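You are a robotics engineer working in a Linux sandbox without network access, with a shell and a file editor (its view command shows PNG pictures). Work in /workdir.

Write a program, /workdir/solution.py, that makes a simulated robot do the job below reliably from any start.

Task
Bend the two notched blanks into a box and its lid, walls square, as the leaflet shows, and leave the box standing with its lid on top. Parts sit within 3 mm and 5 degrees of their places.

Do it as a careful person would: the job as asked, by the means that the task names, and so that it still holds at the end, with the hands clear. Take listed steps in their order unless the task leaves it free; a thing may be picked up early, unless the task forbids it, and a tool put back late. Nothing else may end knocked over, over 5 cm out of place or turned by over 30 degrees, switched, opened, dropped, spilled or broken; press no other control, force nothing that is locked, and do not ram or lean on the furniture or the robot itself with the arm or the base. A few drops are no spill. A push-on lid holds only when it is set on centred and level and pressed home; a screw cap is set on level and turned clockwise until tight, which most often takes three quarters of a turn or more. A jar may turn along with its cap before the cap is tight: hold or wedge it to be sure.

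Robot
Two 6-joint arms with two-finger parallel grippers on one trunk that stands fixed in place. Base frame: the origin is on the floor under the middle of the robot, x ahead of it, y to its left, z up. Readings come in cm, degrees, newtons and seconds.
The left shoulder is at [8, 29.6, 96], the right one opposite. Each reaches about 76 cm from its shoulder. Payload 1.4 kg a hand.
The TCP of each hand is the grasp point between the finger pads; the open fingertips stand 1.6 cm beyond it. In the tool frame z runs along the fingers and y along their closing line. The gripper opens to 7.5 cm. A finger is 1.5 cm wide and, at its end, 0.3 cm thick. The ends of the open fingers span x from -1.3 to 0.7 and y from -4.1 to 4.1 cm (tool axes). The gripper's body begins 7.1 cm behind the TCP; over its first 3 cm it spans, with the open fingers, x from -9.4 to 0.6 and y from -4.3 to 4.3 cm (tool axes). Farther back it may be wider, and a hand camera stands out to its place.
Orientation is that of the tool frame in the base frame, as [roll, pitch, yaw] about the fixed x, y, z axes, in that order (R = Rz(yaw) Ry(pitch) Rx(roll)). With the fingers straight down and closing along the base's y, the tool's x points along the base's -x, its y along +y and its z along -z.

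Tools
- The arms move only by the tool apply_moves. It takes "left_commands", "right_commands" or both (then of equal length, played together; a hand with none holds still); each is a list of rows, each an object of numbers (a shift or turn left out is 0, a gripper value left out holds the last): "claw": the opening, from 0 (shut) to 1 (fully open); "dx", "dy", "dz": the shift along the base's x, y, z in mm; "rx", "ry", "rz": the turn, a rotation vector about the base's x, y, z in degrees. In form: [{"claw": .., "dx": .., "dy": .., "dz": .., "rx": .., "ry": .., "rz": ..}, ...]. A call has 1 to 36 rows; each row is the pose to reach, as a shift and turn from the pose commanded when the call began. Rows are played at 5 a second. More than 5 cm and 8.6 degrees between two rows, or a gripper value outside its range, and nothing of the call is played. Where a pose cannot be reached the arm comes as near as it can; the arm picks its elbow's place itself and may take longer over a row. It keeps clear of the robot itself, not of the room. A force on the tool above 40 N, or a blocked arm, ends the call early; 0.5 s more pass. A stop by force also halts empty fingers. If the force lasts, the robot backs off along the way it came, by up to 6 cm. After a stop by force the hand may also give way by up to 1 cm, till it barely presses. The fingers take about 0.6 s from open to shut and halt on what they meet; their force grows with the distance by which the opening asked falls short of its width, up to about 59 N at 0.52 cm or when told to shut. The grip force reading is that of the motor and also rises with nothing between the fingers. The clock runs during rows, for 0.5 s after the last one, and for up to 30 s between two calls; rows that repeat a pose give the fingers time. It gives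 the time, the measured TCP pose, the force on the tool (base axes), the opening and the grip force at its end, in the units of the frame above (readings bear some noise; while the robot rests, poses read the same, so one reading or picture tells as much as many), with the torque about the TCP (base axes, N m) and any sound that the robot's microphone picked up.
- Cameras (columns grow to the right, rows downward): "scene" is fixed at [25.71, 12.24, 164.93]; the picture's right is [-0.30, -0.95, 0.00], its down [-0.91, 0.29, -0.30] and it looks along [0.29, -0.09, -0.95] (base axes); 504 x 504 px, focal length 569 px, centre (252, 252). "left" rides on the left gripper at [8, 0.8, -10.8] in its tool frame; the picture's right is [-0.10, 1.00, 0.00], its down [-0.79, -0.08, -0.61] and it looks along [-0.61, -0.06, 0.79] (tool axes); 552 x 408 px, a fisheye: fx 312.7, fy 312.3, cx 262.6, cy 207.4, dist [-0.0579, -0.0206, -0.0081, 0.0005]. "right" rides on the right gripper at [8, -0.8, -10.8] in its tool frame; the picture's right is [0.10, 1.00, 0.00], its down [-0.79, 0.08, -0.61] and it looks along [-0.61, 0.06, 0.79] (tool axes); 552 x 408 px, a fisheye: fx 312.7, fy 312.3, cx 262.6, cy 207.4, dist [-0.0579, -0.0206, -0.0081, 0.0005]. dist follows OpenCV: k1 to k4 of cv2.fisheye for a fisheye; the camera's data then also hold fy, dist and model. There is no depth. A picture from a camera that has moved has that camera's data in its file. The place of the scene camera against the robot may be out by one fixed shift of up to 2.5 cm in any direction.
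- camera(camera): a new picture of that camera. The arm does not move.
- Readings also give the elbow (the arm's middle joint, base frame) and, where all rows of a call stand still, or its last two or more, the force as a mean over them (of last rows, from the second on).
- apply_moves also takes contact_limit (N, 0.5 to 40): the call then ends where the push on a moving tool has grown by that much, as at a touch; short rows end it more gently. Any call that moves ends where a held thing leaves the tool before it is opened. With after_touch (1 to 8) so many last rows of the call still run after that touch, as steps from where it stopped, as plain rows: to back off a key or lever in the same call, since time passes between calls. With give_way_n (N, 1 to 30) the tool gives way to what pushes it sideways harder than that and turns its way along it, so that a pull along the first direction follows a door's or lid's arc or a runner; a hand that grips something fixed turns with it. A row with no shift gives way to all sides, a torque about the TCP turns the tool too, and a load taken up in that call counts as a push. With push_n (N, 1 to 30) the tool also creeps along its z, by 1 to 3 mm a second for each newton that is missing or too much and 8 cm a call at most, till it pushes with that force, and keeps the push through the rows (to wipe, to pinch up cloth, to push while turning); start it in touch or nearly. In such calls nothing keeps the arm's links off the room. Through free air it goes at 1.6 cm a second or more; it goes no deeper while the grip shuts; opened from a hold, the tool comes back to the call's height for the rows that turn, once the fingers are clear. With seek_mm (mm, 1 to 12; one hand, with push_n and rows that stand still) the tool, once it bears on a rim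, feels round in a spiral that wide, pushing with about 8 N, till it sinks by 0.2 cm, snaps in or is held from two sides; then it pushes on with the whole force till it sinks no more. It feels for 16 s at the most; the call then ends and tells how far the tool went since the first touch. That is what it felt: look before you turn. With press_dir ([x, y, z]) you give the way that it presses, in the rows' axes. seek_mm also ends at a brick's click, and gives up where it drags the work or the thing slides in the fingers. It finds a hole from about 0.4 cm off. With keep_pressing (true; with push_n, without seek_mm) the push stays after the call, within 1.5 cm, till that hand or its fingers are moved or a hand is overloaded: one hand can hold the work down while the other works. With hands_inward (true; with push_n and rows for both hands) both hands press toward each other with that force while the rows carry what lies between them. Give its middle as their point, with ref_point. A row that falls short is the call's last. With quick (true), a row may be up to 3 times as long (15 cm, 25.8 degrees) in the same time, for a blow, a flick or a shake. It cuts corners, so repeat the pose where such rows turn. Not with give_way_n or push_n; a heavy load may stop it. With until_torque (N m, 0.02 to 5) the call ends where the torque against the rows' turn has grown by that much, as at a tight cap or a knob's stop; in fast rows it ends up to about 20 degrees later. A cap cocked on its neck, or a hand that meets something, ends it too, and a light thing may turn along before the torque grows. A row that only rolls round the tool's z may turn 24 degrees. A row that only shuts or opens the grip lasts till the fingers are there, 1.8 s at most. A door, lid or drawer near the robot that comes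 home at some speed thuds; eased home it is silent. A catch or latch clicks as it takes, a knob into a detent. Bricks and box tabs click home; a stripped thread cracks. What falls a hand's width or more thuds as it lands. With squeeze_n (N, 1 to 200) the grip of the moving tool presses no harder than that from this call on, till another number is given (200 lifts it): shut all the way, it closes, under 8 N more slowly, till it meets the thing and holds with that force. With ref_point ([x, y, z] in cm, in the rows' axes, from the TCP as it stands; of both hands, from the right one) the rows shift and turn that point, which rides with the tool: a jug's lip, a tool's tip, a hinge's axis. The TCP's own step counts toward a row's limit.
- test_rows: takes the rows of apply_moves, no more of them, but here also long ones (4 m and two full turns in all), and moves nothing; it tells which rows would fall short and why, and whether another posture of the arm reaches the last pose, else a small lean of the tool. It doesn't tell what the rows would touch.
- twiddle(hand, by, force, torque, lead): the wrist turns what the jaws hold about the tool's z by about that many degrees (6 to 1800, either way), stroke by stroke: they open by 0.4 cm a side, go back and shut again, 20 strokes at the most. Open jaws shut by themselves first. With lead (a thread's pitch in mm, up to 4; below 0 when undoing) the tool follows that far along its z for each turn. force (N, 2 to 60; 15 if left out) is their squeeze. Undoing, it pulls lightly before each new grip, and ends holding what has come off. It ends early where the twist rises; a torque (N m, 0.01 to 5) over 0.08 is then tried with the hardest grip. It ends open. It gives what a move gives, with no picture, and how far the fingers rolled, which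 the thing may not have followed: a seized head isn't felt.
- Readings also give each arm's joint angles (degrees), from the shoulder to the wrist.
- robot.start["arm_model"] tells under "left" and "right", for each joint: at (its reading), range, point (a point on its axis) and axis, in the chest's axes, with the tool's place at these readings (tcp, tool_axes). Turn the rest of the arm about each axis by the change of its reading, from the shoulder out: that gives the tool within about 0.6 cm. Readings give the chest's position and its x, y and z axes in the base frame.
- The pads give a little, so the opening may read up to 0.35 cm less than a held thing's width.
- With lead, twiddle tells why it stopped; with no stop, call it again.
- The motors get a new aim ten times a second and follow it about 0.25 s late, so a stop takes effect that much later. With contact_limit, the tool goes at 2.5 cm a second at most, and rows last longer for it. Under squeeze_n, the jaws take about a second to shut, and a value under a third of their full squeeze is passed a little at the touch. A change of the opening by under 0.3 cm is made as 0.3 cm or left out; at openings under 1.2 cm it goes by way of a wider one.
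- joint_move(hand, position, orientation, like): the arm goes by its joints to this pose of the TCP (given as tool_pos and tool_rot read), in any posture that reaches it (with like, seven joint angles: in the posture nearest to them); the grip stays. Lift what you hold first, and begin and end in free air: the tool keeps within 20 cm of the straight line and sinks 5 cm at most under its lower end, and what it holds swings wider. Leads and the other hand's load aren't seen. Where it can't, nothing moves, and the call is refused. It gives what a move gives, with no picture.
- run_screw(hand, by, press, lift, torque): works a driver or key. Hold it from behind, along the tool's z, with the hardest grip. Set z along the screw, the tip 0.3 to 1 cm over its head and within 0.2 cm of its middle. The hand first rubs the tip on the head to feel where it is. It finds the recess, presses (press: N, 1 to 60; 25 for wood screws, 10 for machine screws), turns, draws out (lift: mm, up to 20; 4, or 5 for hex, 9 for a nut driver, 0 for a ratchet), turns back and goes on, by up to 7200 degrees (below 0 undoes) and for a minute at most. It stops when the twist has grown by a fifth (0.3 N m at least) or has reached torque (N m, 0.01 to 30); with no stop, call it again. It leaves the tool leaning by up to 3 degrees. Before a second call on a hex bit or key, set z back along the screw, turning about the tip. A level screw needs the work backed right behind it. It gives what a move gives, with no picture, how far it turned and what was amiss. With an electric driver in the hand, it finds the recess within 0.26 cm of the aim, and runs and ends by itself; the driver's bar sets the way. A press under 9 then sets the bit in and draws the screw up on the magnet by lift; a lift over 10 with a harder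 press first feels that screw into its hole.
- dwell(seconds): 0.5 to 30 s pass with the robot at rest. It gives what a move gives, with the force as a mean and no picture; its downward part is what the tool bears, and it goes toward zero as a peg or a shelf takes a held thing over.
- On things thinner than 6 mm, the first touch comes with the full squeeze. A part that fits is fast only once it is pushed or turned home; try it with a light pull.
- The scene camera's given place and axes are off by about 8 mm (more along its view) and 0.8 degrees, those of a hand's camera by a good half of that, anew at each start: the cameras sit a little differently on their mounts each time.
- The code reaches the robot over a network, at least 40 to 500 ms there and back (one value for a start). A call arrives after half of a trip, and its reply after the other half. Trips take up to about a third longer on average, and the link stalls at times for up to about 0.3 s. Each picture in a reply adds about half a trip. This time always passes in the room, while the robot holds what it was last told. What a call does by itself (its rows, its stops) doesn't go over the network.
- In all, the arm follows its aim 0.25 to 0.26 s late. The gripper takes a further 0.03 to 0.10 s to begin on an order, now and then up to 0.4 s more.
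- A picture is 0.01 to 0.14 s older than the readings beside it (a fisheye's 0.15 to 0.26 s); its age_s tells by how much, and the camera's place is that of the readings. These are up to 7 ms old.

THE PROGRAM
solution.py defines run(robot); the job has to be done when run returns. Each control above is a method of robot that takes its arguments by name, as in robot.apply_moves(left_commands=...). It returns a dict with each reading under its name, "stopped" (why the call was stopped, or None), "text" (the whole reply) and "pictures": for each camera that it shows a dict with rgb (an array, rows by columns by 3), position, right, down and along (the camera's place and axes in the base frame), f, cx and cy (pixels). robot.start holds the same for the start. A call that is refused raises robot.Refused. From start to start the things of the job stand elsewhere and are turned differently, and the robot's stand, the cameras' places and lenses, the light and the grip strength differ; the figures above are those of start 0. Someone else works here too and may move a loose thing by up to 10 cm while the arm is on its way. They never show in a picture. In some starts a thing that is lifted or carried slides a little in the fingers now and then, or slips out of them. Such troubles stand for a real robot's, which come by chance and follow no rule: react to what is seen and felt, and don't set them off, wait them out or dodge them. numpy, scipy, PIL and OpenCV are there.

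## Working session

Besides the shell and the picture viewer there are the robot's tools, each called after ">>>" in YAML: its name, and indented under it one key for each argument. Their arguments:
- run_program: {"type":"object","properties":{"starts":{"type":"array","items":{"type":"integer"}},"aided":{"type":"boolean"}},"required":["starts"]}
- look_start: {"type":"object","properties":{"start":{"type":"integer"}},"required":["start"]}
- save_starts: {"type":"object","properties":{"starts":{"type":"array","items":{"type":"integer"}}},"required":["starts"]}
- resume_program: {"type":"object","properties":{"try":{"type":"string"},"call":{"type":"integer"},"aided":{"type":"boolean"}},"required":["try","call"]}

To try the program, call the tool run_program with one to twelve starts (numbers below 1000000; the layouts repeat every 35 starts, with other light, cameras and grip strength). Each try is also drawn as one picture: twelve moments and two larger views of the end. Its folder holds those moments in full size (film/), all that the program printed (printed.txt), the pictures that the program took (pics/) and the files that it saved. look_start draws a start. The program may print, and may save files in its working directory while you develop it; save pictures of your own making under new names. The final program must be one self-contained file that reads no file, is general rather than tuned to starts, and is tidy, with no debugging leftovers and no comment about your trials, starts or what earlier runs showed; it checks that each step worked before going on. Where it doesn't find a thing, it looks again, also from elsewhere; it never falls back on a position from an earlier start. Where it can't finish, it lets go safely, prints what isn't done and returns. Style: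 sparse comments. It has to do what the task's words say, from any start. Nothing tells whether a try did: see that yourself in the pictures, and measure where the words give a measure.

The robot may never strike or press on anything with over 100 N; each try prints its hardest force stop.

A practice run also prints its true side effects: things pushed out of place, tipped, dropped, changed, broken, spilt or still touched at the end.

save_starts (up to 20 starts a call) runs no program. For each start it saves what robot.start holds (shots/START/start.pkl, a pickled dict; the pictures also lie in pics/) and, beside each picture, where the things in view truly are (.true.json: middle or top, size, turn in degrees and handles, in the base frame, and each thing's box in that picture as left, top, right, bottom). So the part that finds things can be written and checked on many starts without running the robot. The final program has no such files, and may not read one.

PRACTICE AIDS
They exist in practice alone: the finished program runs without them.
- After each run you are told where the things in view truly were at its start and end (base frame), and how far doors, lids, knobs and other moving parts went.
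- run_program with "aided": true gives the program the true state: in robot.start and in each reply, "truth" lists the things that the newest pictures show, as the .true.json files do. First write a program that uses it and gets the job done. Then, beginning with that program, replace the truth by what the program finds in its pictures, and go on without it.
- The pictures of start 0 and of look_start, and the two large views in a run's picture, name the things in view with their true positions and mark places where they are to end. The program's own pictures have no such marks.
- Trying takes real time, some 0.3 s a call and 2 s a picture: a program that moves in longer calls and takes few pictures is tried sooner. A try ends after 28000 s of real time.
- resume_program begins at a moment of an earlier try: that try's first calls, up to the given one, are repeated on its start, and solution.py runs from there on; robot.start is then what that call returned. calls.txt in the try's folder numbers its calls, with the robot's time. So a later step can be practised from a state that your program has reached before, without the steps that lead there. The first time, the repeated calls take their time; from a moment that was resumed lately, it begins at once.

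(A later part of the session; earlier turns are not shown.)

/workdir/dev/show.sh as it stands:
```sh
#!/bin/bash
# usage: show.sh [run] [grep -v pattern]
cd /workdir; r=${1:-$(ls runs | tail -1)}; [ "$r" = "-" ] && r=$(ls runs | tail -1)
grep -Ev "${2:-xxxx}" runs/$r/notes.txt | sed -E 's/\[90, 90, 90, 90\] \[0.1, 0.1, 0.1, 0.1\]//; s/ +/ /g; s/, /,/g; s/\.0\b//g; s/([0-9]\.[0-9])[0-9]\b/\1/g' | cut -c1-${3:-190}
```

>>> run_program:
  starts: [12,5,17]
  aided: true

```text
start 12: the program ran to its end; ended at 1467 s after 734 calls; force stops 0; side effects: none; picture: runs/050_start12/film.png
truly, at the start (base frame, cm): 
truly, at the end (base frame, cm): narrow lid blank middle [41.3, -14.6, 79.7], turned -14.0 degrees; first long lid flap middle [40.6, -17.4, 78.6], turned to 90.8 degrees (shut 0.0, open 90.0); first long box flap middle [40.7, -17.3, 77.8], turned to 91.0 degrees (shut 0.0, open 90.0); square steel offcut middle [36.6, -54.7, 76.2], turned 174.0 degrees; second end lid flap middle [34.4, -12.8, 78.6], turned to 90.3 degrees (shut 0.0, open 90.0); first end box flap middle [34.6, -12.9, 77.8], turned to 89.9 degrees (shut 0.0, open 90.0); square steel offcut middle [42.9, -54.0, 76.3], turned 160.0 degrees; square steel offcut middle [36.3, -57.2, 76.1], turned 104.0 degrees; square steel offcut middle [39.7, -56.1, 76.2], turned 148.0 degrees; small tapping hammer middle [43.6, -27.7, 76.9], turned -170.0 degrees; square steel offcut middle [44.7, -55.8, 76.2], turned 137.0 degrees; second long lid flap middle [42.1, -11.8, 78.6], turned to 90.7 degrees (shut 0.0, open 90.0); second long box flap middle [42.0, -12.1, 77.8], turned to 91.0 degrees (shut 0.0, open 90.0); square steel offcut middle [36.5, -60.4, 76.3],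 turned 118.0 degrees; square steel offcut middle [41.5, -58.5, 76.0], turned 111.0 degrees; lid middle [63.8, -42.8, 91.2], turned 97.0 degrees
truly, parts that move: first end box flap turns from 0 (shut) to 90 (open) degrees: 90.1 at the start, 89.9 to 90.1 on the way, 89.9 at the end; second end box flap turns from 0 (shut) to 90 (open) degrees: 91.5 at the start, 91.3 to 91.5 on the way, 91.3 at the end; second end lid flap turns from 0 (shut) to 90 (open) degrees: 0 at the start, -0.1 to 90.5 on the way, 90.3 at the end; second long lid flap turns from 0 (shut) to 90 (open) degrees: 0 at the start, 0 to 90.7 on the way, 90.7 at the end; second long box flap turns from 0 (shut) to 90 (open) degrees: 90.9 at the start, 90.8 to 91.1 on the way, 91 at the end; first long box flap turns from 0 (shut) to 90 (open) degrees: 90.1 at the start, 90.1 to 91.1 on the way, 91 at the end; first long lid flap turns from 0 (shut) to 90 (open) degrees: 0 at the start, 0 to 90.8 on the way, 90.8 at the end; first end lid flap turns from 0 (shut) to 90 (open) degrees: 0 at the start, 0 to 92.2 on the way, 91.9 at the end
Looking again: the walls of the lid did not bend.
Done: the box stands with its lid on.

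start 5: the program ran to its end; ended at 846 s after 520 calls; force stops 0; side effects: none; picture: runs/050_start5/film.png
truly, at the start (base frame, cm): 
truly, at the end (base frame, cm): narrow lid blank middle [48.6, 25.7, 79.7], turned -59.0 degrees; second end lid flap middle [44.9, 31.9, 78.6], turned to 90.8 degrees (shut 0.0, open 90.0); first long lid flap middle [46.1, 24.2, 78.6], turned to 89.7 degrees (shut 0.0, open 90.0); second long box flap middle [46.1, 24.3, 77.8], turned to 91.0 degrees (shut 0.0, open 90.0); second long lid flap middle [51.1, 27.2, 78.6], turned to 91.0 degrees (shut 0.0, open 90.0); square steel offcut middle [46.6, -54.7, 76.2], turned 174.0 degrees; first end lid flap middle [52.3, 19.5, 78.6], turned to 91.4 degrees (shut 0.0, open 90.0); first end box flap middle [52.0, 19.7, 77.8], turned to 91.1 degrees (shut 0.0, open 90.0); square steel offcut middle [46.3, -57.2, 76.1], turned 104.0 degrees; square steel offcut middle [49.7, -56.1, 76.2], turned 148.0 degrees; square steel offcut middle [52.9, -54.0, 76.3], turned 160.0 degrees; square steel offcut middle [46.5, -60.4, 76.3], turned 118.0 degrees; box forming block middle [47.1, 9.3, 78.2], turned -11.0 degrees; square steel offcut middle [51.5, -58.5, 76.0], turned 111.0 degrees; square steel offcut middle [54.7, -55.8, 76.2], turned 137.0 degrees; small tapping hammer middle [53.6, -27.7, 76.9], turned -170.0 degrees
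truly, parts that move: second long lid flap turns from 0 (shut) to 90 (open) degrees: 0 at the start, 0 to 91 on the way, 91 at the end; first long lid flap turns from 0 (shut) to 90 (open) degrees: 0 at the start, 0 to 89.7 on the way, 89.7 at the end; second end lid flap turns from 0 (shut) to 90 (open) degrees: 0 at the start, 0 to 91.1 on the way, 90.8 at the end; first long box flap turns from 0 (shut) to 90 (open) degrees: 90.5 at the start, 90.5 to 91 on the way, 91 at the end; first end lid flap turns from 0 (shut) to 90 (open) degrees: 0 at the start, 0 to 91.7 on the way, 91.4 at the end; first end box flap turns from 0 (shut) to 90 (open) degrees: 91.2 at the start, 91.1 to 91.2 on the way, 91.1 at the end; second long box flap turns from 0 (shut) to 90 (open) degrees: 91 at the start, 91 to 91.1 on the way, 91 at the end; second end box flap turns from 0 (shut) to 90 (open) degrees: 90 at the start, 90 to 90 on the way, 90 at the end
Done: the box stands with its lid on.

start 17: the program ran to its end; ended at 1761 s after 971 calls; force stops 1, the hardest at 49 N; side effects: none; picture: runs/050_start17/film.png
truly, at the start (base frame, cm): 
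truly, at the end (base frame, cm): narrow lid blank middle [40.1, 23.0, 79.7], turned -89.0 degrees; second end lid flap middle [40.0, 30.2, 78.6], turned to 89.0 degrees (shut 0.0, open 90.0); first long lid flap middle [37.2, 22.9, 78.6], turned to 89.5 degrees (shut 0.0, open 90.0); first long box flap middle [37.3, 23.1, 77.8], turned to 92.1 degrees (shut 0.0, open 90.0); second long lid flap middle [43.0, 23.0, 78.6], turned to 91.7 degrees (shut 0.0, open 90.0); small tapping hammer middle [38.6, -27.6, 76.9], turned -170.0 degrees; square steel offcut middle [31.6, -54.7, 76.2], turned 174.0 degrees; square steel offcut middle [37.9, -54.0, 76.3], turned 160.0 degrees; square steel offcut middle [34.8, -56.1, 76.2], turned 148.0 degrees; first end lid flap middle [40.2, 15.8, 78.6], turned to 93.2 degrees (shut 0.0, open 90.0); second end box flap middle [40.1, 16.1, 77.8], turned to 90.0 degrees (shut 0.0, open 90.0); square steel offcut middle [31.3, -57.2, 76.1], turned 104.0 degrees; lid middle [58.7, -39.5, 91.2], turned 97.0 degrees; square steel offcut middle [39.7, -55.8, 76.2], turned 137.0 degrees; lid forming block middle [32.9, -11.5, 77.5], turned -33.0 degrees; square steel offcut middle [36.5, -58.5, 76.0], turned 111.0 degrees
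truly, parts that move: second long box flap turns from 0 (shut) to 90 (open) degrees: 0 at the start, 0 to 92 on the way, 92 at the end; first long box flap turns from 0 (shut) to 90 (open) degrees: 0 at the start, 0 to 92.1 on the way, 92.1 at the end; first end box flap turns from 0 (shut) to 90 (open) degrees: 0 at the start, 0 to 91.5 on the way, 91 at the end; second end box flap turns from 0 (shut) to 90 (open) degrees: 0 at the start, 0 to 90.3 on the way, 90 at the end; second long lid flap turns from 0 (shut) to 90 (open) degrees: 0 at the start, 0 to 91.7 on the way, 91.7 at the end; second end lid flap turns from 0 (shut) to 90 (open) degrees: 0 at the start, -0.1 to 89.3 on the way, 89 at the end; first long lid flap turns from 0 (shut) to 90 (open) degrees: 0 at the start, 0 to 89.5 on the way, 89.5 at the end; first end lid flap turns from 0 (shut) to 90 (open) degrees: 0 at the start, 0 to 93.5 on the way, 93.2 at the end
Looking again: the right arm was stopped on its way.
Looking again: the right arm was stopped on its way.
Looking again: the right arm was stopped on its way.
Looking again: the walls of the lid did not bend.
Done: the box stands with its lid on.
```

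```bash
cd /workdir && dev/show.sh 050_start12 "  see |lift|entry|  over|cheapest" 175 | awk '/formed box/{f=1} f' | head -150
```

```text
[154] formed box [90.2 90.2 90.2 91.4] [90.1 90.9 91.5 90.1] [42.7 12.7 80.6] 74 179 [42.7 12.7 78.2]
[154] slew left box 0.0 -62.0 -3.0 0.8
[164] grasp 542 20.9 [-0.1 -0.2 1.2] [90 90.9 91.4 90.2] [42.7 12.7 80.5] 74 179 [42.7 12.7 78.2]
[167] slewed [-0. 0.1 5.2 -0.0 -0.2 0.1] [2.1 0.3 4.5] 5.4 [42.9 12.1] [89.9 91 91.3 90.5] [42.8 12.9 80.6] 18 179 [42.8 12.9 78.2]
[171] slewed [-0.4 -0.5 -0.4 -0.0 -0.1 0.1] [1.6 0.3 3.7] 5.4 [43.8 9.1 ] [89.9 91 91.3 90.7] [44 9.7 80.5] 18 179 [44 9.7 78.2]
[174] slewn [44.1 9.1 80.1] 17.0 [89.9 91 91.3 90.7] [44 9.7 80.5] 18 179 [44 9.7 78.2]
[174] lid [45.3 -4.5 78.7] -8.1 [-0. 0. -0. -0.]
[174] plan lid [6.9 7. 2.4] 1 [-0.7,-27.8,45.3,0.1,1.7,2.2] N 27/30 m 30 3 [15.9,-27.6,2.3,0.4,1.8,2.2] N 25/29 m 30
[189] l at -0.7 r 1.9 hold 0.4 [ 0.1 -0.1] F [ 1. 0. 19.] | [-0. 0. -0. 0.]
[189] r at 1.6 r 2.0 hold 0.4 [ 0.1 -0. ] F [ 0. -0. 19.] | [0 0.1 0 0.1] [45.3 -4.2 79] -8 180 [45.2 -4.1 77.5]
[192] l at -0.3 r 1.9 hold 0.4 [ 0.1 -0.1] F [ 6. 1. 25.] | [ 0. 1. -0. 5.]
[192] r at 5.7 r 2.0 hold 0.4 [ 0.1 -0. ] F [ 3. 1. 24.] | [0 0.8 -0 4.6] [45.3 -4.3 79] -8 180 [45.2 -4.1 77.5]
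[195] l at 11.4 r 1.9 hold 0.5 [ 0.1 -0.1] F [ 1. -0. 28.] | [-0. 11. -0. 9.]
[195] r at 9.5 r 2.0 hold 0.4 [ 0.1 -0. ] F [ 1. 0. 24.] | [0 11.5 -0 7.4] [45.3 -4.2 79] -8 180 [45.2 -4.1 77.5]
[198] l at 31.0 r 1.7 hold 0.6 [ 0.1 -0.1] F [-3. 1. 28.] | [-0. 32. -0. 25.]
[198] r at 25.6 r 1.7 hold 0.4 [ 0.1 -0. ] F [-0. 0. 25.] | [0 34.9 -0 24.1] [45.3 -4.1 79] -9 180 [45.2 -4.1 77.5]
[201] l at 35.3 r 1.7 hold 0.6 [ 0.1 -0. ] F [ 1. 2. 26.] | [-0. 37. -0. 33.]
[201] r at 34.3 r 1.7 hold 0.4 [ 0.1 -0. ] F [ 3. 1. 26.] | [0 38.3 -0 32.5] [45.4 -4.1 79] -9 180 [45.2 -4.1 77.5]
[204] l at 30.3 r 0.6 hold 1.9 [-1.3 -1.6] F [ 6. 1. 24.] | [-0. 43. -0. 43.]
[204] r at 44.0 r 1.7 hold 0.5 [ 0.1 -0. ] F [ 2. 1. 27.] | [0 44 -0 41.2] [45.4 -4.1 79] -9 180 [45.2 -4.1 77.5]
[205] bent False [0 44.1 -0 41.3] [45.4 -4.1 79] -10 180 [45.2 -4.1 77.5] [-0. 30. -0. 44.] [0.2 0.4 ] [-0.0 0. ]
[215] plan lid [6.8 6.8 4.7] 1 [-9.8,-28.5,35.2,0.1,1.7,-2.2] N 27/30 m 30 3 [17.8,-30.2,9.5,0.4,1.7,-2.2] N 26/30 m 30
[228] l at 50.2 r 1.8 hold 0.4 [0.3 0.1] F [ 1. -1. 22.] | [-0. 43. -0. 43.]
[228] r at 37.6 r 1.7 hold 0.4 [ 0.2 -0. ] F [ 3. -2. 18.] | [0 44.2 -0 41.4] [45.7 -4.1 79] -10 180 [45.2 -4.1 77.5]
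[231] l at 50.2 r 1.8 hold 0.4 [0.3 0.1] F [ 2. -0. 26.] | [-0. 46. -0. 49.]
[231] r at 40.8 r 1.7 hold 0.4 [ 0.2 -0. ] F [ 4. 0. 28.] | [0 47.5 -0 45] [45.7 -4.1 79] -10 180 [45.2 -4.1 77.5]
[234] l at 50.2 r 1.8 hold 0.4 [0.3 0. ] F [ 4. 0. 26.] | [-0. 49. -0. 54.]
[234] r at 60.2 r 1.7 hold 0.5 [ 0.1 -0.1] F [-2. 1. 28.] | [0 51.4 -0 57.8] [45.7 -4.1 79] -9 180 [45.2 -4.1 77.5]
[237] l at 50.2 r 0.6 hold 2.2 [-1.7 -1.7] F [ 4. -1. 25.] | [-0. 55. -0. 54.]
[237] r at 61.5 r 1.7 hold 0.5 [ 0.1 -0.1] F [ 3. 1. 23.] | [0 56.6 -0 58] [45.7 -4.1 79] -10 180 [45.2 -4.1 77.5]
[238] bent False [0 56.6 -0 58] [45.8 -4.2 79] -10 180 [45.2 -4.1 77.5] [-0. 50. -0. 62.] [0.0 0.3] [-0.1 0.0]
[248] plan lid [6.8 7.5 3.5] 1 [5.4,-28.4,45.1,0.2,1.8,2.2] N 26/29 m 30 3 [28.4,-30.9,3.4,0.3,1.6,2.2] N 28/33 m 30
[262] l at 54.8 r 1.4 hold 1.1 [-0.2 -0.3] F [ 1. -0. 18.] | [-0. 56. -0. 67.]
[262] r at 62.6 r 1.7 hold 0.5 [0.3 0.1] F [ 2. -1. 13.] | [0 56.7 -0 58.1] [45.8 -4.2 79] -10 180 [45.2 -4.1 77.5]
[265] l at 55.6 r 1.2 hold 1.3 [-0.4 -0.7] F [ 2. 0. 26.] | [-0. 56. -0. 67.]
[265] r at 57.7 r 1.7 hold 0.5 [0.3 0.1] F [ 5. -2. 20.] | [0 56.8 -0.1 58.2] [45.8 -4.2 79] -10 180 [45.2 -4.1 77.5]
[266] bent False [0 56.9 -0.1 58.3] [45.8 -4.2 79] -10 180 [45.2 -4.1 77.5] [-0. 56. -0. 58.] [0.3 0.4] [-0.2 -0.0]
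[276] plan lid [6.8 6.8 2. ] 1 [-9.2,-25.5,41.6,0.1,1.7,-2.2] N 27/30 m 30 3 [0.9,-29.9,1.7,0.7,1.7,-2.2] N 31/31 m 30
[292] l at 55.7 r 1.5 hold 0.8 [-0.1 -0.1] F [ 2. 1. 18.] | [-0. 56. -0. 63.]
[292] r at 59.0 r 1.7 hold 0.5 [0.2 0. ] F [ 2. 0. 16.] | [0 56.9 -0.1 58.4] [45.9 -4.1 79] -9 180 [45.2 -4.1 77.5]
[295] l at 55.8 r 1.5 hold 0.8 [-0.1 -0.1] F [ 1. 0. 28.] | [-0. 56. -0. 65.]
[295] r at 61.3 r 1.7 hold 0.5 [0.2 0. ] F [ 1. 1. 27.] | [0 57.1 -0.1 60.9] [45.9 -4.1 79] -9 180 [45.2 -4.1 77.5]
[298] l at 51.8 r 0.6 hold 2.2 [-1.7 -1.8] F [ 4. 2. 27.] | [-0. 55. -0. 60.]
[298] r at 57.9 r 1.7 hold 0.5 [0.2 0.1] F [ 4. -1. 27.] | [0 57.1 -0.1 61.3] [45.9 -4.2 79] -10 180 [45.2 -4.1 77.5]
[299] bent False [0 57.1 -0.1 61.4] [46 -4.2 79] -9 180 [45.2 -4.1 77.5] [-0. 52. -0. 58.] [0.3 0.4] [-0.1 -0.0]
[309] plan lid [7. 7.2 3.1] 1 [-1.3,-27,46.9,0.2,1.7,2.2] N 27/30 m 30 3 [21.8,-34.3,-0.5,0.4,1.7,2.2] N 26/30 m 30
[326] l at 55.2 r 1.0 hold 1.5 [-0.6 -0.5] F [ 1. -1. 19.] | [-0. 57. -0. 65.]
[326] r at 64.4 r 1.7 hold 0.5 [0.1 0.1] F [ 2. -1. 14.] | [0 57.2 -0.1 61.5] [46.1 -4.2 79] -10 180 [45.2 -4.1 77.5]
[327] bent False [0 57.2 -0.1 61.6] [46.2 -4.2 79] -9 180 [45.2 -4.1 77.5] [-0. 55. -0. 64.] [0.2 0.2] [-0.0 0. ]
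[337] TROUBLE the walls of the lid did not bend [89.9 91 91.3 90.7] [44 9.7 80.5] 18 179 [44 9.7 78.2] | [0 57.2 -0.1 61.6] [46.2 -4.2 79] -9 180 [45.2 -4.1 77.5]
[347] box [44.2 9.4 80.0] 17.2 [91. 90. 90. 90.]
[347] lid [46.2 -4.4 78.6] -9.5 [-0. 57. -0. 59.]
[362] bear True 1.6 -1.3 [57.4 59.5] [ 0.1 -0.1 9.8] [0 57.2 -0.1 61.6] [46.2 -4.2 79] -9 180 [45.2 -4.1 77.5]
[363] bear+ [-2.1 -1.8 18.2] [0 57.2 -0.1 61.6] [46.2 -4.2 79] -9 180 [45.2 -4.1 77.5]
[364] squeezed 590 49.9 [ 0.1 0.0 17.8] [0 88.5 -0.1 88.7] [46.2 -4.2 79.1] -9 180 [45.2 -4.1 77.5]
[367] slew right lid -4.5 89.6 -1.5 1.9
[374] grasp 596 21.7 [-2.1 -1.5 -0.2] [0 88.6 -0.1 88.8] [46.2 -4.2 79.3] -9 180 [45.2 -4.1 77.5]
[377] slewed [-0.1 0.3 -0.4 -0.0 0.0 -0.1] [ 2.7 1.4 -1.3] 5.9 [45.4 -8.8] [0 88.8 -0.1 88.9] [45.6 -8.5 79.3] -10 180 [44.6 -8.3 77.5]
[381] slewed [-0.1 -0.1 -3.9 -0.0 -0.1 0.0] [-0.9 -0.6 0. ] 5.9 [45.5 -8.8] [0 89.3 -0.1 89.2] [45.7 -8.5 79.4] 75 178 [45.4 -9.7 77.5]
[383] slewed [ 0.0 0.1 -0.7 -0.0 -0.1 0.0] [-2.1 -1.2 -0.0] 5.9 [47.1 -9.2] [0 89.4 -0.1 89.3] [47.2 -8.7 79.4] 74 178 [46.9 -9.8 77.5]
[386] slewn [47.4 -9.1 78.6] 73.6 [0 89.4 -0.1 89.3] [47.3 -8.7 79] 74 180 [46.9 -9.8 77.5]
[386] plan lid [4.7 3.4 6.7] 0 [-22.2,-11.4,-54.2,0.4,1.6,1.6] N 13/13 m 16 2 [-3.9,-2.8,-92.6,0.5,1.7,1.6] N 12/12 m 30
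[401] l at 0.1 r 1.5 hold 0.7 [0. 0.] F [-0. -0. 11.] | [ 1. 88. -0. 90.]
[401] r at -4.1 r 1.8 hold 0.7 [-0.1 -0. ] F [ 1. -0. 9.] | [0.5 89.4 0 89.3] [47.3 -8.7 79] 74 180 [46.9 -9.8 77.5]
[404] l at 4.1 r 1.5 hold 0.7 [0. 0.] F [ 1. 3. 12.] | [ 5. 88. 4. 90.]
[404] r at -2.4 r 1.8 hold 0.7 [-0. -0.] F [ 2. -2. 16.] | [4.2 89.4 0.6 89.3] [47.3 -8.7 79] 74 180 [46.9 -9.8 77.5]
[407] l at 11.2 r 1.5 hold 0.8 [0. 0.] F [-1. -2. 12.] | [12. 88. 4. 90.]
[407] r at -2.1 r 1.8 hold 0.7 [-0. -0.] F [ 2. -1. 14.] | [11.4 89.4 0.8 89.3] [47.3 -8.7 79] 74 180 [46.9 -9.8 77.5]
[410] l at 14.3 r 1.5 hold 0.8 [0. 0.] F [-2. -1. 12.] | [16. 88. 4. 90.]
[410] r at -1.2 r 1.8 hold 0.7 [-0.1 -0. ] F [ 4. 1. 14.] | [14.5 89.4 0.9 89.3] [47.3 -8.7 79] 74 180 [46.9 -9.8 77.5]
[413] l at 15.8 r 1.5 hold 0.8 [0. 0.] F [-1. -1. 12.] | [19. 88. 5. 90.]
[413] r at -1.6 r 1.8 hold 0.7 [-0. -0.] F [ 3. -1. 17.] | [16.8 89.4 1 89.3] [47.3 -8.7 79] 74 180 [46.9 -9.8 77.5]
[416] l at 18.7 r 1.5 hold 0.8 [0. 0.] F [-2. -1. 12.] | [20. 88. 6. 90.]
[416] r at -2.9 r 1.8 hold 0.7 [-0. 0.] F [ 4. -1. 17.] | [19.1 89.4 1.2 89.3] [47.3 -8.7 79] 74 180 [46.9 -9.8 77.5]
[419] l at 18.6 r 1.4 hold 0.8 [-0. 0.1] F [-2. -1. 13.] | [22. 88. 5. 90.]
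[419] r at -3.4 r 1.8 hold 0.7 [-0. 0.] F [ 5. 1. 14.] | [20.8 89.4 1.3 89.3] [47.3 -8.7 79] 74 180 [46.9 -9.8 77.5]
[422] l at 18.1 r 1.4 hold 0.8 [-0. 0.1] F [-1. -2. 12.] | [22. 88. 5. 90.]
[422] r at -2.9 r 1.8 hold 0.7 [-0.1 0. ] F [ 5. 1. 15.] | [21 89.4 1.5 89.3] [47.3 -8.7 79] 74 180 [46.9 -9.8 77.5]
[423] bent False [21.1 89.4 1.5 89.3] [47.3 -8.4 79.1] 74 180 [46.9 -9.8 77.5] [18. 88. 0. 90.] [0. 0.] [0. 0.]
[433] plan lid [4.8 3.5 6.2] 0 [-26.7,-5.8,-70.5,0.4,1.6,0.8] N 14/13 m 16 2 [-4.5,5.7,-100,0.5,1.7,0.8] N 13/12 m 30
[449] l at 19.9 r 1.6 hold 0.6 [0.2 0. ] F [1. 2. 9.] | [21. 88. 0. 90.]
[449] r at -5.7 r 1.4 hold 0.7 [-0.1 0.1] F [2. 1. 9.] | [21.2 89.4 1.5 89.3] [47.3 -8.4 79] 74 180 [46.9 -9.8 77.5]
[452] l at 23.3 r 1.6 hold 0.6 [ 0.2 -0. ] F [ 1. 2. 12.] | [24. 88. -0. 90.]
[452] r at -3.9 r 1.4 hold 0.7 [-0.1 0.1] F [ 3. 0. 15.] | [23.6 89.4 1.6 89.3] [47.3 -8.5 79] 74 180 [46.9 -9.8 77.5]
[455] l at 25.9 r 1.6 hold 0.6 [ 0.2 -0. ] F [-1. -2. 11.] | [27. 88. 0. 90.]
[455] r at -3.9 r 1.4 hold 0.7 [-0.1 0.1] F [ 3. 0. 16.] | [26.5 89.4 1.7 89.3] [47.3 -8.5 79] 74 180 [46.9 -9.8 77.5]
[458] l at 26.3 r 1.6 hold 0.6 [ 0.2 -0. ] F [ 0. -1. 10.] | [28. 88. 0. 90.]
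[458] r at -3.8 r 1.4 hold 0.7 [-0.1 0.1] F [ 5. 1. 18.] | [27.2 89.4 1.7 89.3] [47.3 -8.6 79] 74 180 [46.9 -9.8 77.5]
[461] l at 27.3 r 1.6 hold 0.6 [ 0.2 -0. ] F [ 0. -1. 11.] | [28. 88. 0. 90.]
[461] r at -3.8 r 1.4 hold 0.7 [-0.1 0.1] F [ 4. -1. 19.] | [27.6 89.4 1.8 89.3] [47.2 -8.6 79] 74 180 [46.9 -9.8 77.5]
[464] l at 26.7 r 1.6 hold 0.6 [ 0.2 -0. ] F [-0. -1. 10.] | [28. 88. 1. 90.]
[464] r at -3.0 r 1.4 hold 0.7 [-0.1 0.1] F [ 2. -2. 17.] | [27.8 89.4 1.9 89.3] [47.2 -8.7 79] 74 180 [46.9 -9.8 77.5]
[467] l at 27.5 r 1.6 hold 0.6 [ 0.2 -0. ] F [ 1. -0. 10.] | [29. 88. 0. 90.]
[467] r at -3.6 r 1.4 hold 0.7 [-0.1 0.1] F [ 4. 1. 14.] | [27.9 89.4 2 89.3] [47.2 -8.8 79] 74 180 [46.9 -9.8 77.5]
[470] l at 27.8 r 1.6 hold 0.6 [ 0.2 -0. ] F [ 2. -1. 10.] | [29. 88. 1. 90.]
[470] r at -4.5 r 1.4 hold 0.7 [-0.1 0.1] F [ 5. 1. 16.] | [28 89.4 2.1 89.3] [47.2 -8.8 79] 74 180 [46.9 -9.8 77.5]
[471] bent False [28.1 89.4 2.1 89.3] [47.2 -8.8 79.1] 74 180 [46.9 -9.8 77.5] [28. 88. 0. 90.] [-0.4 0. ] [ 0.0 -0.0]
[481] plan lid [5.3 3.3 6.3] 0 [-29.3,-20.8,-66.3,0.5,1.6,0] N 13/13 m 16 2 [-7.5,-10.6,-92.4,0.4,1.7,0] N 11/12 m 30
[499] l at 25.3 r 1.6 hold 0.7 [ 0.1 -0.1] F [ 0. -1. 9.] | [29. 88. 5. 90.]
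[499] r at -0.0 r 1.9 hold 0.6 [0.1 0.1] F [2. 2. 8.] | [28.3 89.4 2.2 89.3] [47.2 -8.9 79] 74 180 [46.9 -9.8 77.5]
[502] l at 26.2 r 1.6 hold 0.6 [ 0.1 -0.1] F [ 3. 3. 11.] | [30. 88. 5. 90.]
[502] r at 1.2 r 1.8 hold 0.6 [0.1 0.1] F [ 4. -1. 17.] | [28.4 89.4 2.4 89.3] [47.2 -9 79] 74 180 [46.9 -9.8 77.5]
[505] l at 26.2 r 1.6 hold 0.6 [ 0.1 -0.1] F [ 3. 1. 11.] | [30. 88. 5. 90.]
[505] r at 2.7 r 1.8 hold 0.6 [0.1 0. ] F [ 3. -2. 18.] | [28.6 89.4 2.6 89.3] [47.2 -9 79] 74 180 [46.9 -9.8 77.5]
[508] l at 25.4 r 1.6 hold 0.7 [ 0.1 -0.1] F [ 2. 0. 11.] | [29. 88. 6. 90.]
[508] r at 1.6 r 1.8 hold 0.6 [0.1 0.1] F [ 5. 1. 17.] | [28.7 89.4 2.7 89.3] [47.1 -9 79] 74 180 [46.9 -9.8 77.5]
[511] l at 28.1 r 1.7 hold 0.8 [ 0.2 -0.1] F [ 0. -2. 11.] | [32. 88. 6. 90.]
[511] r at 2.0 r 1.8 hold 0.6 [0.1 0. ] F [ 5. 1. 17.] | [30.8 89.4 2.9 89.3] [47.1 -9 79] 74 180 [46.9 -9.8 77.5]
[514] l at 29.5 r 1.6 hold 0.8 [ 0.2 -0.1] F [ 1. 1. 10.] | [33. 88. 7. 90.]
[514] r at 2.0 r 1.8 hold 0.6 [0.1 0.1] F [ 5. 1. 17.] | [31.9 89.4 3.2 89.3] [47.1 -9 79] 74 180 [46.9 -9.8 77.5]
[517] l at 28.8 r 1.4 hold 1.0 [-0. -0.] F [ 1. 1. 10.] | [33. 88. 7. 90.]
[517] r at 2.9 r 1.8 hold 0.6 [0.1 0. ] F [ 4. 1. 17.] | [32 89.4 3.4 89.3] [47.1 -9 79] 74 180 [46.9 -9.8 77.5]
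[520] l at 29.6 r 1.4 hold 1.0 [-0.1 -0.1] F [ 1. 1. 10.] | [33. 88. 10. 90.]
[520] r at 5.7 r 1.8 hold 0.6 [0. 0.1] F [ 4. -0. 18.] | [32.1 89.4 7.1 89.3] [47.1 -9 79.1] 74 180 [46.9 -9.8 77.5]
[523] l at 29.9 r 1.4 hold 1.0 [-0. -0.] F [-1. -2. 10.] | [33. 88. 18. 90.]
[523] r at 13.9 r 1.5 hold 0.7 [0. 0.] F [ 1. -2. 19.] | [32.3 89.4 15.6 89.3] [47.1 -9.1 79.1] 74 179 [46.9 -9.8 77.5]
[526] l at 30.2 r 1.5 hold 0.9 [0. 0.] F [ 1. 2. 10.] | [33. 88. 26. 90.]
[526] r at 20.7 r 1.5 hold 0.7 [0. 0.1] F [ 2. -1. 18.] | [32.4 89.4 24.7 89.3] [47.1 -9.2 79.1] 74 179 [46.9 -9.8 77.5]
[529] l at 32.5 r 1.7 hold 0.7 [0.2 0. ] F [ 0. -2. 10.] | [35. 88. 33. 90.]
[529] r at 26.3 r 1.5 hold 0.7 [-0. 0.1] F [ 3. -2. 17.] | [34.5 89.4 33.1 89.3] [47 -9.3 79.2] 74 179 [46.9 -9.8 77.5]
[532] l at 33.2 r 1.4 hold 0.8 [-0.1 -0.2] F [ 0. -2. 12.] | [35. 88. 42. 90.]
[532] r at 41.4 r 1.5 hold 0.7 [ 0. -0.] F [ 0. 2. 16.] | [35.8 89.4 41.9 89.3] [47 -9.4 79.2] 74 179 [46.9 -9.8 77.5]
[535] l at 36.7 r 1.3 hold 1.1 [-0.1 -0.3] F [-0. -2. 13.] | [39. 88. 46. 90.]
[535] r at 46.6 r 1.5 hold 0.8 [ 0. -0.] F [ 0. -1. 11.] | [39.9 89.4 45.1 89.3] [47 -9.6 79.1] 74 179 [46.9 -9.8 77.5]
[538] l at 32.7 r 1.0 hold 1.3 [-0.5 -0.3] F [ 2. -2. 14.] | [40. 88. 47. 90.]
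[538] r at 48.9 r 1.5 hold 0.8 [ 0. -0.1] F [ 1. -1. 11.] | [40 89.4 45.7 89.3] [46.9 -9.8 79] 74 180 [46.9 -9.8 77.5]
[541] l at 32.1 r 0.9 hold 1.4 [-0.6 -0.4] F [ 3. 1. 17.] | [39. 88. 48. 90.]
[541] r at 50.8 r 1.6 hold 0.7 [ 0. -0.1] F [-1. -1. 12.] | [40.2 89.4 47.5 89.3] [46.9 -9.8 79] 74 180 [46.9 -9.8 77.5]
[542] bent False [40.2 89.4 47.6 89.3] [46.9 -9.9 79] 74 180 [46.9 -9.8 77.5] [32. 88. 51. 90.] [0.2 0.6] [-0.0 0. ]
[552] plan lid [3.9 3.4 9.5] 0 [-25.2,4.6,-66.6,0.2,1.7,0.8] N 11/12 m 16 2 [-5.6,-1.3,-91.3,0.5,1.8,0.8] N 11/11 m 30
[570] l at 36.3 r 1.6 hold 0.7 [ 0. -0.1] F [ 1. -1. 8.] | [40. 88. 48. 90.]
[570] r at 48.6 r 1.8 hold 0.5 [ 0.1 -0.1] F [2. 2. 6.] | [40.3 89.4 47.7 89.3] [46.9 -9.8 79] 74 180 [46.9 -9.8 77.5]
[573] l at 39.1 r 1.6 hold 0.7 [ 0. -0.1] F [ 2. 2. 13.] | [42. 88. 48. 90.]
[573] r at 50.4 r 1.8 hold 0.5 [ 0.1 -0.1] F [2. 0. 9.] | [43.3 89.4 47.9 89.3] [46.9 -9.8 79] 74 180 [46.9 -9.8 77.5]
[576] l at 48.5 r 1.6 hold 0.7 [ 0. -0.1] F [ 1. -1. 13.] | [51. 88. 49. 90.]
[576] r at 51.4 r 1.8 hold 0.5 [ 0.1 -0.1] F [1. 0. 9.] | [52 89.4 48.2 89.3] [46.9 -9.8 79] 74 180 [46.9 -9.8 77.5]
[579] l at 63.1 r 1.5 hold 0.9 [-0. -0.1] F [-1. -1. 12.] | [65. 89. 53. 90.]
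[579] r at 55.5 r 1.8 hold 0.5 [ 0.1 -0.1] F [ 0. -0. 11.] | [65.7 89.4 52.3 89.3] [46.9 -9.9 79] 74 180 [46.9 -9.8 77.5]
[582] l at 67.6 r 1.5 hold 1.0 [-0. -0.1] F [-1. -1. 12.] | [70. 89. 62. 90.]
[582] r at 63.9 r 1.8 hold 0.5 [ 0.1 -0.1] F [ 1. -1. 11.] | [70.9 89.4 62.4 89.3] [46.9 -9.9 79] 74 180 [46.9 -9.8 77.5]
[585] l at 74.3 r 1.5 hold 1.0 [-0.1 -0.1] F [-0. 1. 13.] | [76. 88. 77. 90.]
[585] r at 82.0 r 1.7 hold 0.9 [-0.1 -0.2] F [-2. 0. 12.] | [77.3 89.4 74.1 89.3] [46.9 -9.9 79] 74 180 [46.9 -9.8 77.5]
[586] home [16,16] [5.1,3.9] [87.9 89.4 80.6 89.3] [46.9 -9.9 79] 74 180 [46.9 -9.8 77.5]
[587] home [16,16] [3.3,3.7] [90.6 89.4 81.2 89.3] [46.9 -9.8 79] 74 180 [46.9 -9.8 77.5]
[588] home [16,16] [0.5,3.2] [91.4 89.4 86.5 89.3] [46.9 -9.8 79.1] 74 180 [46.9 -9.8 77.5]
[589] home [16,16] [-0,2.3] [92 89.4 90.3 89.3] [46.9 -9.8 79.1] 74 180 [46.9 -9.8 77.5]
[590] home [16,16] [-0.5,1.1] [92.1 89.4 90.4 89.3] [46.9 -9.8 79.1] 74 180 [46.9 -9.8 77.5]
[591] home [16,16] [-0.5,-0.4] [92.2 89.4 90.5 89.3] [46.9 -9.8 79.1] 74 180 [46.9 -9.8 77.5]
[593] l at 88.4 r 1.6 hold 1.5 [-0. 0.] F [-0. 2. 17.] | [90. 88. 90. 90.]
[593] r at 95.4 r 1.7 hold 0.8 [-0.1 0. ] F [-2. -0. 16.] | [92.2 89.4 90.5 89.3] [46.9 -9.8 79.1] 74 180 [46.9 -9.8 77.5]
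```

```bash
cd /workdir && grep -nE "STOPPED|TROUBLE|travel|!!|plan |bent|formed" runs/050_start17/notes.txt | sed -E 's/ +/ /g' | cut -c1-230; python3 tmp/pen.py 050_start12 050_start5 050_start17 2>&1 | tail -20
```

```text
15:[20] plan box [3.6 3.6 4.6] 1 [1.2, -9.4, 29.8, 0.5, 2.8, 0.0] N 18/18 m 30 3 [17.6, -5.7, 0.4, 0.4, 2.9, 0.0] N 16/17 m 30
62:[69] bent True [0.0 73.3 0.0 89.9] [36.0 8.7 80.4] -23.0 180 [36.0 8.7 78.2] [-0. 70. -0. 69.] [-0.11 -0.34] [ 0.4 -0. ]
80:[137] plan box [2.7 2.8 5.4] 2 [11.8, -6.2, 98.9, 0.5, 2.8, 0.7] N 6/7 m 30 0 [-0.1, -19.5, 70.6, 0.6, 2.8, 0.7] N 7/7 m 28
127:[185] bent True [91.4 90.6 90.2 90.7] [33.3 5.4 80.4] -74.0 180 [33.3 5.5 78.2] [88. 90. 88. 90.] [ 0.29 -0.01] [0. 0.4]
136:[195] formed box [89.6 89.9 87.5 90.4] [91.4 90.6 90.2 90.7] [33.3 5.4 80.4] -74.0 180 [33.3 5.5 78.2]
147:[211] plan lid [6.7 7.6 3.9] 1 [-14.6, -29.0, 21.0, 0.3, 1.7, 2.2] N 27/31 m 30 3 [12.2, -36.6, -18.4, 0.2, 1.7, 2.2] N 26/30 m 30
148:[214] !! right hand out of reach, approached as far as the arm can row 31 (row 31: the arm would meet the robot's body; short by 0.8 cm and 3.0 degrees)
149:[214] TROUBLE the right arm was stopped on its way [91.2 90.8 90.1 90.9] [35.4 8.1 80.5] -28.0 179 [35.4 8.1 78.2] | [0.0 0.0 0.0 0.0] [31.3 -12.3 79.0] -39.0 180 [31.3 -12.3 77.5]
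160:[227] plan lid [6.7 7.2 3.8] 1 [-13.8, -29.9, 16.4, 0.4, 1.8, 0.0] N 25/29 m 30 3 [12.0, -39.2, -23.2, 0.2, 1.8, 0.0] N 26/29 m 30
161:[231] !! right hand out of reach, approached as far as the arm can row 31 (row 31: the arm would meet the robot's body; short by 0.4 cm and 2.0 degrees)
162:[231] TROUBLE the right arm was stopped on its way [91.2 90.8 90.1 90.9] [35.4 8.1 80.5] -28.0 179 [35.4 8.1 78.2] | [0.0 0.0 0.0 0.0] [31.3 -12.3 79.0] -39.0 180 [31.3 -12.3 77.5]
173:[244] plan lid [6.6 7.4 3.1] 1 [-10.0, -28.8, 16.0, 0.4, 1.7, 0.0] N 27/32 m 30 3 [10.8, -37.5, -21.4, 0.2, 1.8, 0.0] N 26/29 m 30
176:[252] !! right hand out of reach, approached as far as the arm can row 2 (row 2: the arm would meet the robot's body; short by 0.3 cm and 0.0 degrees)
177:[252] TROUBLE the right arm was stopped on its way [91.2 90.8 90.1 90.9] [35.4 8.1 80.5] -28.0 179 [35.4 8.1 78.2] | [0.0 0.0 0.0 0.0] [31.3 -12.3 79.0] -39.0 180 [31.3 -12.3 77.5]
188:[265] plan lid [6.8 7.6 2.5] 1 [-11.6, -30.1, 33.5, 0.4, 1.7, -2.2] N 28/32 m 30 3 [15.9, -26.4, -18.3, 0.2, 1.7, -2.2] N 27/31 m 30
191:[278] !! right hand out of reach, approached as far as the arm can row 5 (row 5: the arm would meet the robot's body; short by 1.4 cm and 3.0 degrees)
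192:[279] bent False [0.0 0.1 0.0 0.1] [31.7 -12.1 79.0] -38.0 180 [31.3 -12.3 77.5] [-0. 0. -0. 0.] [0. 0.] [0. 0.]
201:[291] plan lid [6.9 7.2 4. ] 1 [-22.5, -28.7, 6.0, 0.4, 1.7, -2.2] N 27/32 m 30 3 [3.6, -26.8, -34.5, 0.2, 1.8, -2.2] N 25/28 m 30
224:[321] bent False [0.0 33.3 -0.0 36.4] [31.6 -12.6 79.0] -40.0 180 [31.3 -12.3 77.5] [-0. 35. -0. 28.] [ 0.1 -0.1] [-0.02 -0.06]
233:[331] plan lid [6.5 7.5 2.9] 1 [-14.7, -30.4, 17.8, 0.5, 1.7, -2.2] N 27/32 m 30 3 [0.2, -41.2, -15.1, 0.4, 1.8, -2.2] N 25/29 m 30
240:[350] bent False [0.0 33.4 -0.0 36.5] [31.6 -12.6 79.0] -40.0 180 [31.3 -12.3 77.5] [-0. 34. -0. 35.] [0. 0.1] [0.29 0.03]
249:[360] plan lid [6.6 7.2 3.4] 1 [-16.3, -30.4, 16.8, 0.4, 1.7, -2.2] N 28/32 m 30 3 [10.7, -30.1, -26.9, 0.2, 1.8, -2.2] N 25/29 m 30
276:[392] STOPPED stopped in row 8 (right hand): the force on the tool passed its limit at 49 N (the readings are from after the stop); the commanded pose is now the me
277:[392] bent True [0.0 63.5 -0.1 84.8] [31.9 -12.9 79.0] -39.0 180 [31.3 -12.3 77.5] [-0. 58. -0. 81.] [ 0. -0.1] [ 0.12 -1. ]
295:[451] plan lid [4. 3.3 4.7] 2 [16.4, 5.5, 99.0, 0.4, 1.7, -1.6] N 12/12 m 24 0 [5.8, 0.1, 87.0, 0.5, 1.7, -1.6] N 12/12 m 30
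332:[492] bent False [16.3 91.5 1.5 88.9] [33.9 -11.6 79.1] -84.0 180 [33.8 -10.3 77.5] [13. 90. 2. 88.] [-0.41 -0.01] [-0.13 0.43]
341:[502] plan lid [ 4.1 3.4 14.4] 2 [35.0, -15.3, 98.6, 0.2, 1.7, 0.0] N 11/12 m 26 0 [9.1, 17.9, 77.3, 0.3, 1.7, 0.0] N 11/12 m 30
376:[540] bent False [19.6 91.5 2.2 88.9] [33.9 -11.9 79.1] -85.0 180 [33.8 -10.3 77.5] [18. 89. 0. 88.] [-0.09 0. ] [0. 0.]
385:[550] plan lid [4. 3.1 3.9] 2 [19.8, -5.6, 106.6, 0.3, 1.7, 0.8] N 11/12 m 18 0 [7.7, -15.9, 91.1, 0.7, 1.8, 0.8] N 11/11 m 30
420:[589] bent False [23.7 91.5 2.6 88.9] [33.9 -11.7 79.1] -84.0 180 [33.8 -10.3 77.5] [22. 88. 3. 88.] [ 0.01 -0.01] [-0.01 0. ]
429:[599] plan lid [3.9 3.4 9.1] 2 [7.8, 3.1, 102.8, 0.3, 1.7, 1.6] N 12/12 m 16 0 [7.6, 10.3, 85.8, 0.5, 1.7, 1.6] N 11/12 m 30
464:[639] bent False [31.8 91.4 3.4 88.9] [33.9 -11.5 79.1] -84.0 180 [33.8 -10.3 77.5] [27. 88. 0. 88.] [ 0. -0.27] [0. 0.]
473:[649] plan lid [3.9 3.5 4.3] 2 [34.1, 14.6, 95.3, 0.6, 1.8, 0.0] N 12/11 m 22 0 [3.3, 0.9, 87.5, 0.5, 1.8, 0.0] N 11/11 m 30
508:[689] bent False [36.2 91.4 4.2 88.9] [33.9 -11.2 79.1] -85.0 180 [33.8 -10.3 77.5] [28. 88. 1. 88.] [-0.07 0.1 ] [-0.16 0. ]
517:[699] TROUBLE the walls of the lid did not bend [91.2 90.8 90.1 90.9] [35.4 8.1 80.5] -28.0 179 [35.4 8.1 78.2] | [36.2 91.4 4.2 88.9] [33.9 -11.2 79.1] -85.0 180 [33.8 -10.3 77.5]
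528:[709] plan lid [3.9 3.3 8.7] 2 [17.3, 2.1, 103.2, 0.3, 1.8, -0.8] N 12/12 m 18 0 [4.9, 7.0, 87.4, 0.4, 1.7, -0.8] N 11/12 m 30
586:[765] bent True [93.1 91.4 79.6 88.9] [33.8 -10.4 79.1] -85.0 180 [33.8 -10.3 77.5] [88. 88. 88. 88.] [0. 0.] [ 0. -0.02]
595:[775] plan lid [4. 3.4 3.4] 2 [10.2, -10.3, 96.6, 0.2, 1.7, 0.0] N 11/12 m 16 0 [4.7, -17.6, 87.1, 0.7, 1.7, 0.0] N 12/12 m 30
612:[800] bent True [93.1 91.4 79.7 88.9] [33.8 -10.4 79.1] -85.0 180 [33.8 -10.3 77.5] [88. 88. 88. 88.] [ 0. -0.16] [0. 0.02]
621:[810] plan lid [ 3.8 3.4 12.5] 2 [10.6, -4.5, 99.1, 0.3, 1.8, 0.0] N 10/11 m 18 0 [11.5, 22.3, 87.8, 0.3, 1.7, 0.0] N 11/12 m 26
637:[834] bent True [93.5 91.4 89.3 88.9] [33.8 -10.4 79.2] -85.0 179 [33.8 -10.3 77.5] [88. 88. 88. 88.] [0. 0.] [0. 0.]
646:[844] formed lid [88.5 88.1 88.1 88.4] [93.5 91.4 89.3 88.9] [33.8 -10.4 79.2] -85.0 179 [33.8 -10.3 77.5]
050 17 337 lid L l Fmax 18 pen0 0.2 pen 0.2 at F 18 a 33 n [-0.5, -0.1, -0.9] 
050 17 337 lid L r Fmax 17 pen0 -0.2 pen -0.2 at F 17 a 36 n [-0.7, -0.2, -0.7] [0.3, -0.3, 0.0]
050 17 366 lid L l Fmax 33 pen0 0.1 pen 0.4 at F 29 a 46 n [-0.5, -0.1, -0.9] 
050 17 366 lid L r Fmax 31 pen0 -1.4 pen -1.1 at F 22 a 85 n [-0.5, -0.7, -0.5] [0.6, -0.6, 0.0]
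050 17 460 lid E l Fmax 17 pen0 -0.5 pen 0.2 at F 15 a 1 n [-0.2, 0.0, -1.0] 
050 17 460 lid E r Fmax 11 pen0 -0.6 pen -0.5 at F 10 a 16 n [-0.1, -0.1, -1.0] [0.1, -1.3, 0.1]
050 17 508 lid E l Fmax 19 pen0 -0.8 pen -0.5 at F 17 a 2 n [-0.5, -0.3, -0.8] 
050 17 508 lid E r Fmax 11 pen0 -0.3 pen -0.3 at F 9 a 19 n [-0.1, 0.1, -1.0] [0.1, -1.6, 0.1]
050 17 556 lid E l Fmax 20 pen0 -0.5 pen 0.1 at F 16 a 3 n [-0.2, -0.2, -1.0] 
050 17 556 lid E r Fmax 10 pen0 0.4 pen 0.5 at F 10 a 20 n [-0.1, -0.4, -0.9] [0.1, -1.4, 0.1]
050 17 605 lid E l Fmax 20 pen0 -1.2 pen -1.1 at F 20 a 3 n [-0.1, 0.1, -1.0] 
050 17 605 lid E r Fmax 13 pen0 -0.8 pen -1.3 at F 12 a 31 n [-0.1, -0.1, -1.0] [0.1, -1.2, 0.1]
050 17 655 lid E l Fmax 20 pen0 -1.1 pen -1.0 at F 19 a 4 n [-0.5, 0.2, -0.8] 
050 17 655 lid E r Fmax 10 pen0 -0.6 pen -2.2 at F 8 a 36 n [-0.1, -0.4, -0.9] [0.1, -0.9, 0.1]
050 17 715 lid E l Fmax 21 pen0 -0.9 pen 1.3 at F 17 a 80 n [-0.4, 0.7, -0.6] 
050 17 715 lid E r Fmax 17 pen0 -1.1 pen 0.7 at F 11 a 81 n [-0.1, -0.6, -0.8] [0.0, -0.1, 0.1]
050 17 781 lid E l Fmax 17 pen0 4.2 pen 4.3 at F 17 a 80 n [-0.2, 0.7, -0.7] 
050 17 781 lid E r Fmax 16 pen0 -0.1 pen -0.1 at F 4 a 93 n [-0.1, -0.5, -0.8] [0.0, -0.1, 0.1]
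050 17 816 lid E l Fmax 16 pen0 -1.0 pen -1.0 at F 6 a 80 n [-0.2, 0.8, -0.6] 
050 17 816 lid E r Fmax 18 pen0 -1.8 pen -1.8 at F 5 a 93 n [-0.1, -0.5, -0.8] [0.0, -0.1, 0.2]
```

```bash
cd /workdir && cat tmp/pen.py; python3 tmp/pen.py 050_start12 050_start5 2>&1 | grep " L "; sed -n '/^\[19[89]\]/,/^\[205\]/p' runs/050_start12/notes.txt | sed -E 's/ +/ /g' | cut -c1-200
```

```text
import sys,re
exec(open('/workdir/tmp/v1.py').read().split("if __name__")[0])
rows=[]
for run in sys.argv[1:]:
    L=load(run); S=list(pickle.load(open(f'/workdir/runs/{run}/snaps.pkl','rb')))
    notes=open(f'/workdir/runs/{run}/notes.txt').read().split('\n')
    for (c,n),(c2,_) in zip(S,S[1:]):
        if n!='stroke': continue
        job,(tray,pushes),R=at(run,c,n,L)
        end=next((int(re.match(r'\[(\d+)',s)[1]) for s in notes if ' bent ' in s and int(re.match(r'\[(\d+)',s)[1])>c),None)
        if end is None: continue
        out={'l':[],'r':[]}
        for s in notes:
            m=re.match(r'\[(\d+)\]\s+([lr]) at (\S+) r (\S+) hold (\S+) .* F \[(.*?)\]',s)
            if m and c<int(m[1])<=end:
                i=int(m[1]); arm=job.left if m[2]=='l' else job.right; p=pushes[arm]
                T={t['name']:t for t in L[i]['state'].get('truth',[])}
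                a=T.get(f"{('first end','second long','second end','first long')[p.flap]} {tray.name} flap",{}).get('now')
                if a is None: continue
                nt=toolpose(L[i]['state'],arm.side)[:3,:3].T@p.normal(a)
                out[m[2]].append((float(m[6].split()[2]),10*np.radians(float(m[3])-a)*float(m[4]),a,*nt))
        T={t['name']:t for t in L[end]['state'].get('truth',[])}; b=T.get('narrow lid blank' if tray.name=='lid' else 'wide box blank'); k=T.get(tray.name+' forming block')
        off=np.round(np.subtract(b['centre'],k['centre'])-(0,0,tray.block_height/2),1).tolist() if b and k else None
        for h,o in out.items():
            if o:
                rows.append((run,c,tray.name,list(pushes.values())[0].flap%2,h,np.array(o)))
                o=np.array(o); j=o[-3:,1].argmax()+max(len(o)-3,0)
                print(run[:3],run[9:],c,tray.name,'L' if list(pushes.values())[0].flap%2 else 'E',h,'Fmax %.0f pen0 %.1f pen %.1f at F %.0f a %.0f'%(o[:,0].max(),o[0,1],o[j,1],o[j,0],o[j,2]),'n',np.round(o[j,3:],1).tolist(),off if h=='r' else '')

pickle.dump(rows,open('/workdir/tmp/pen.pkl','wb'))
050 12 179 lid L l Fmax 28 pen0 -0.3 pen -0.9 at F 26 a 38 n [-0.7, 0.1, -0.7] 
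050 12 179 lid L r Fmax 27 pen0 0.5 pen 0.9 at F 27 a 41 n [-0.5, -0.2, -0.9] [0.2, 0.0, 0.0]
050 12 221 lid L l Fmax 26 pen0 2.0 pen 0.9 at F 26 a 48 n [-0.6, 0.2, -0.8] 
050 12 221 lid L r Fmax 28 pen0 -1.2 pen 1.1 at F 23 a 58 n [-0.4, -0.4, -0.8] [0.6, -0.1, 0.0]
050 12 254 lid L l Fmax 26 pen0 -0.5 pen -0.3 at F 26 a 57 n [-0.8, 0.3, -0.6] 
050 12 254 lid L r Fmax 20 pen0 1.4 pen 1.4 at F 13 a 58 n [-0.4, -0.3, -0.9] [0.6, -0.1, 0.0]
050 12 282 lid L l Fmax 28 pen0 -0.3 pen -0.3 at F 18 a 57 n [-0.7, 0.3, -0.7] 
050 12 282 lid L r Fmax 27 pen0 0.2 pen 0.2 at F 16 a 58 n [-0.5, -0.3, -0.8] [0.8, -0.1, 0.0]
050 12 315 lid L l Fmax 19 pen0 -0.4 pen -0.4 at F 19 a 57 n [-0.8, 0.2, -0.6] 
050 12 315 lid L r Fmax 14 pen0 0.9 pen 0.9 at F 14 a 62 n [-0.5, -0.3, -0.8] [1.0, -0.1, 0.0]
050 5 179 lid L l Fmax 30 pen0 -0.2 pen -0.8 at F 30 a 55 n [-0.6, 0.3, -0.7] 
050 5 179 lid L r Fmax 29 pen0 0.5 pen 1.1 at F 29 a 53 n [-0.6, -0.1, -0.8] [0.3, 0.1, 0.0]
050 5 227 lid L l Fmax 31 pen0 -0.9 pen 0.4 at F 30 a 59 n [-0.6, 0.3, -0.7] 
050 5 227 lid L r Fmax 34 pen0 0.8 pen 0.5 at F 34 a 62 n [-0.6, -0.1, -0.8] [0.4, 0.1, 0.0]
[198] see r lid 99 133 chi 5 [0.1, -0.7, -0.7, 0.2, 0.2, 0.3] [0, 32, 0, 25]
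[198] l at 31.04 r 1.74 hold 0.60 [ 0.1 -0.1] F [-3. 1. 28.] | [-0. 32. -0. 25.]
[198] r at 25.68 r 1.77 hold 0.47 [ 0.1 -0. ] F [-0. 0. 25.] | [0.0 34.9 -0.0 24.1] [45.3 -4.1 79.0] -9.0 180 [45.2 -4.1 77.5]
[200] see l lid 90 245 chi 1 [-0.0, -0.5, -0.3, 0.1, 0.1, 0.1] [0, 37, 0, 33]
[201] see r lid 92 155 chi 1 [-0.6, -0.0, -0.3, -0.1, -0.0, -0.1] [0, 37, 0, 33]
[201] l at 35.30 r 1.70 hold 0.65 [ 0.1 -0. ] F [ 1. 2. 26.] | [-0. 37. -0. 33.]
[201] r at 34.31 r 1.77 hold 0.48 [ 0.1 -0. ] F [ 3. 1. 26.] | [0.0 38.3 -0.0 32.5] [45.4 -4.1 79.0] -9.0 180 [45.2 -4.1 77.5]
[203] see l lid 92 237 chi 5 [-0.2, -0.8, -0.2, 0.2, -0.1, 0.2] [0, 43, 0, 43]
[204] see r lid 96 155 chi 0 [-0.1, 0.1, -0.3, -0.0, -0.0, -0.1] [0, 43, 0, 43]
[204] l at 30.30 r 0.66 hold 1.99 [-1.3 -1.6] F [ 6. 1. 24.] | [-0. 43. -0. 43.]
[204] r at 44.05 r 1.76 hold 0.51 [ 0.1 -0. ] F [ 2. 1. 27.] | [0.0 44.0 -0.0 41.2] [45.4 -4.1 79.0] -9.0 180 [45.2 -4.1 77.5]
[205] bent False [0.0 44.1 -0.0 41.3] [45.4 -4.1 79.0] -10.0 180 [45.2 -4.1 77.5] [-0. 30. -0. 44.] [0.26 0.4 ] [-0.07 0. ]
```

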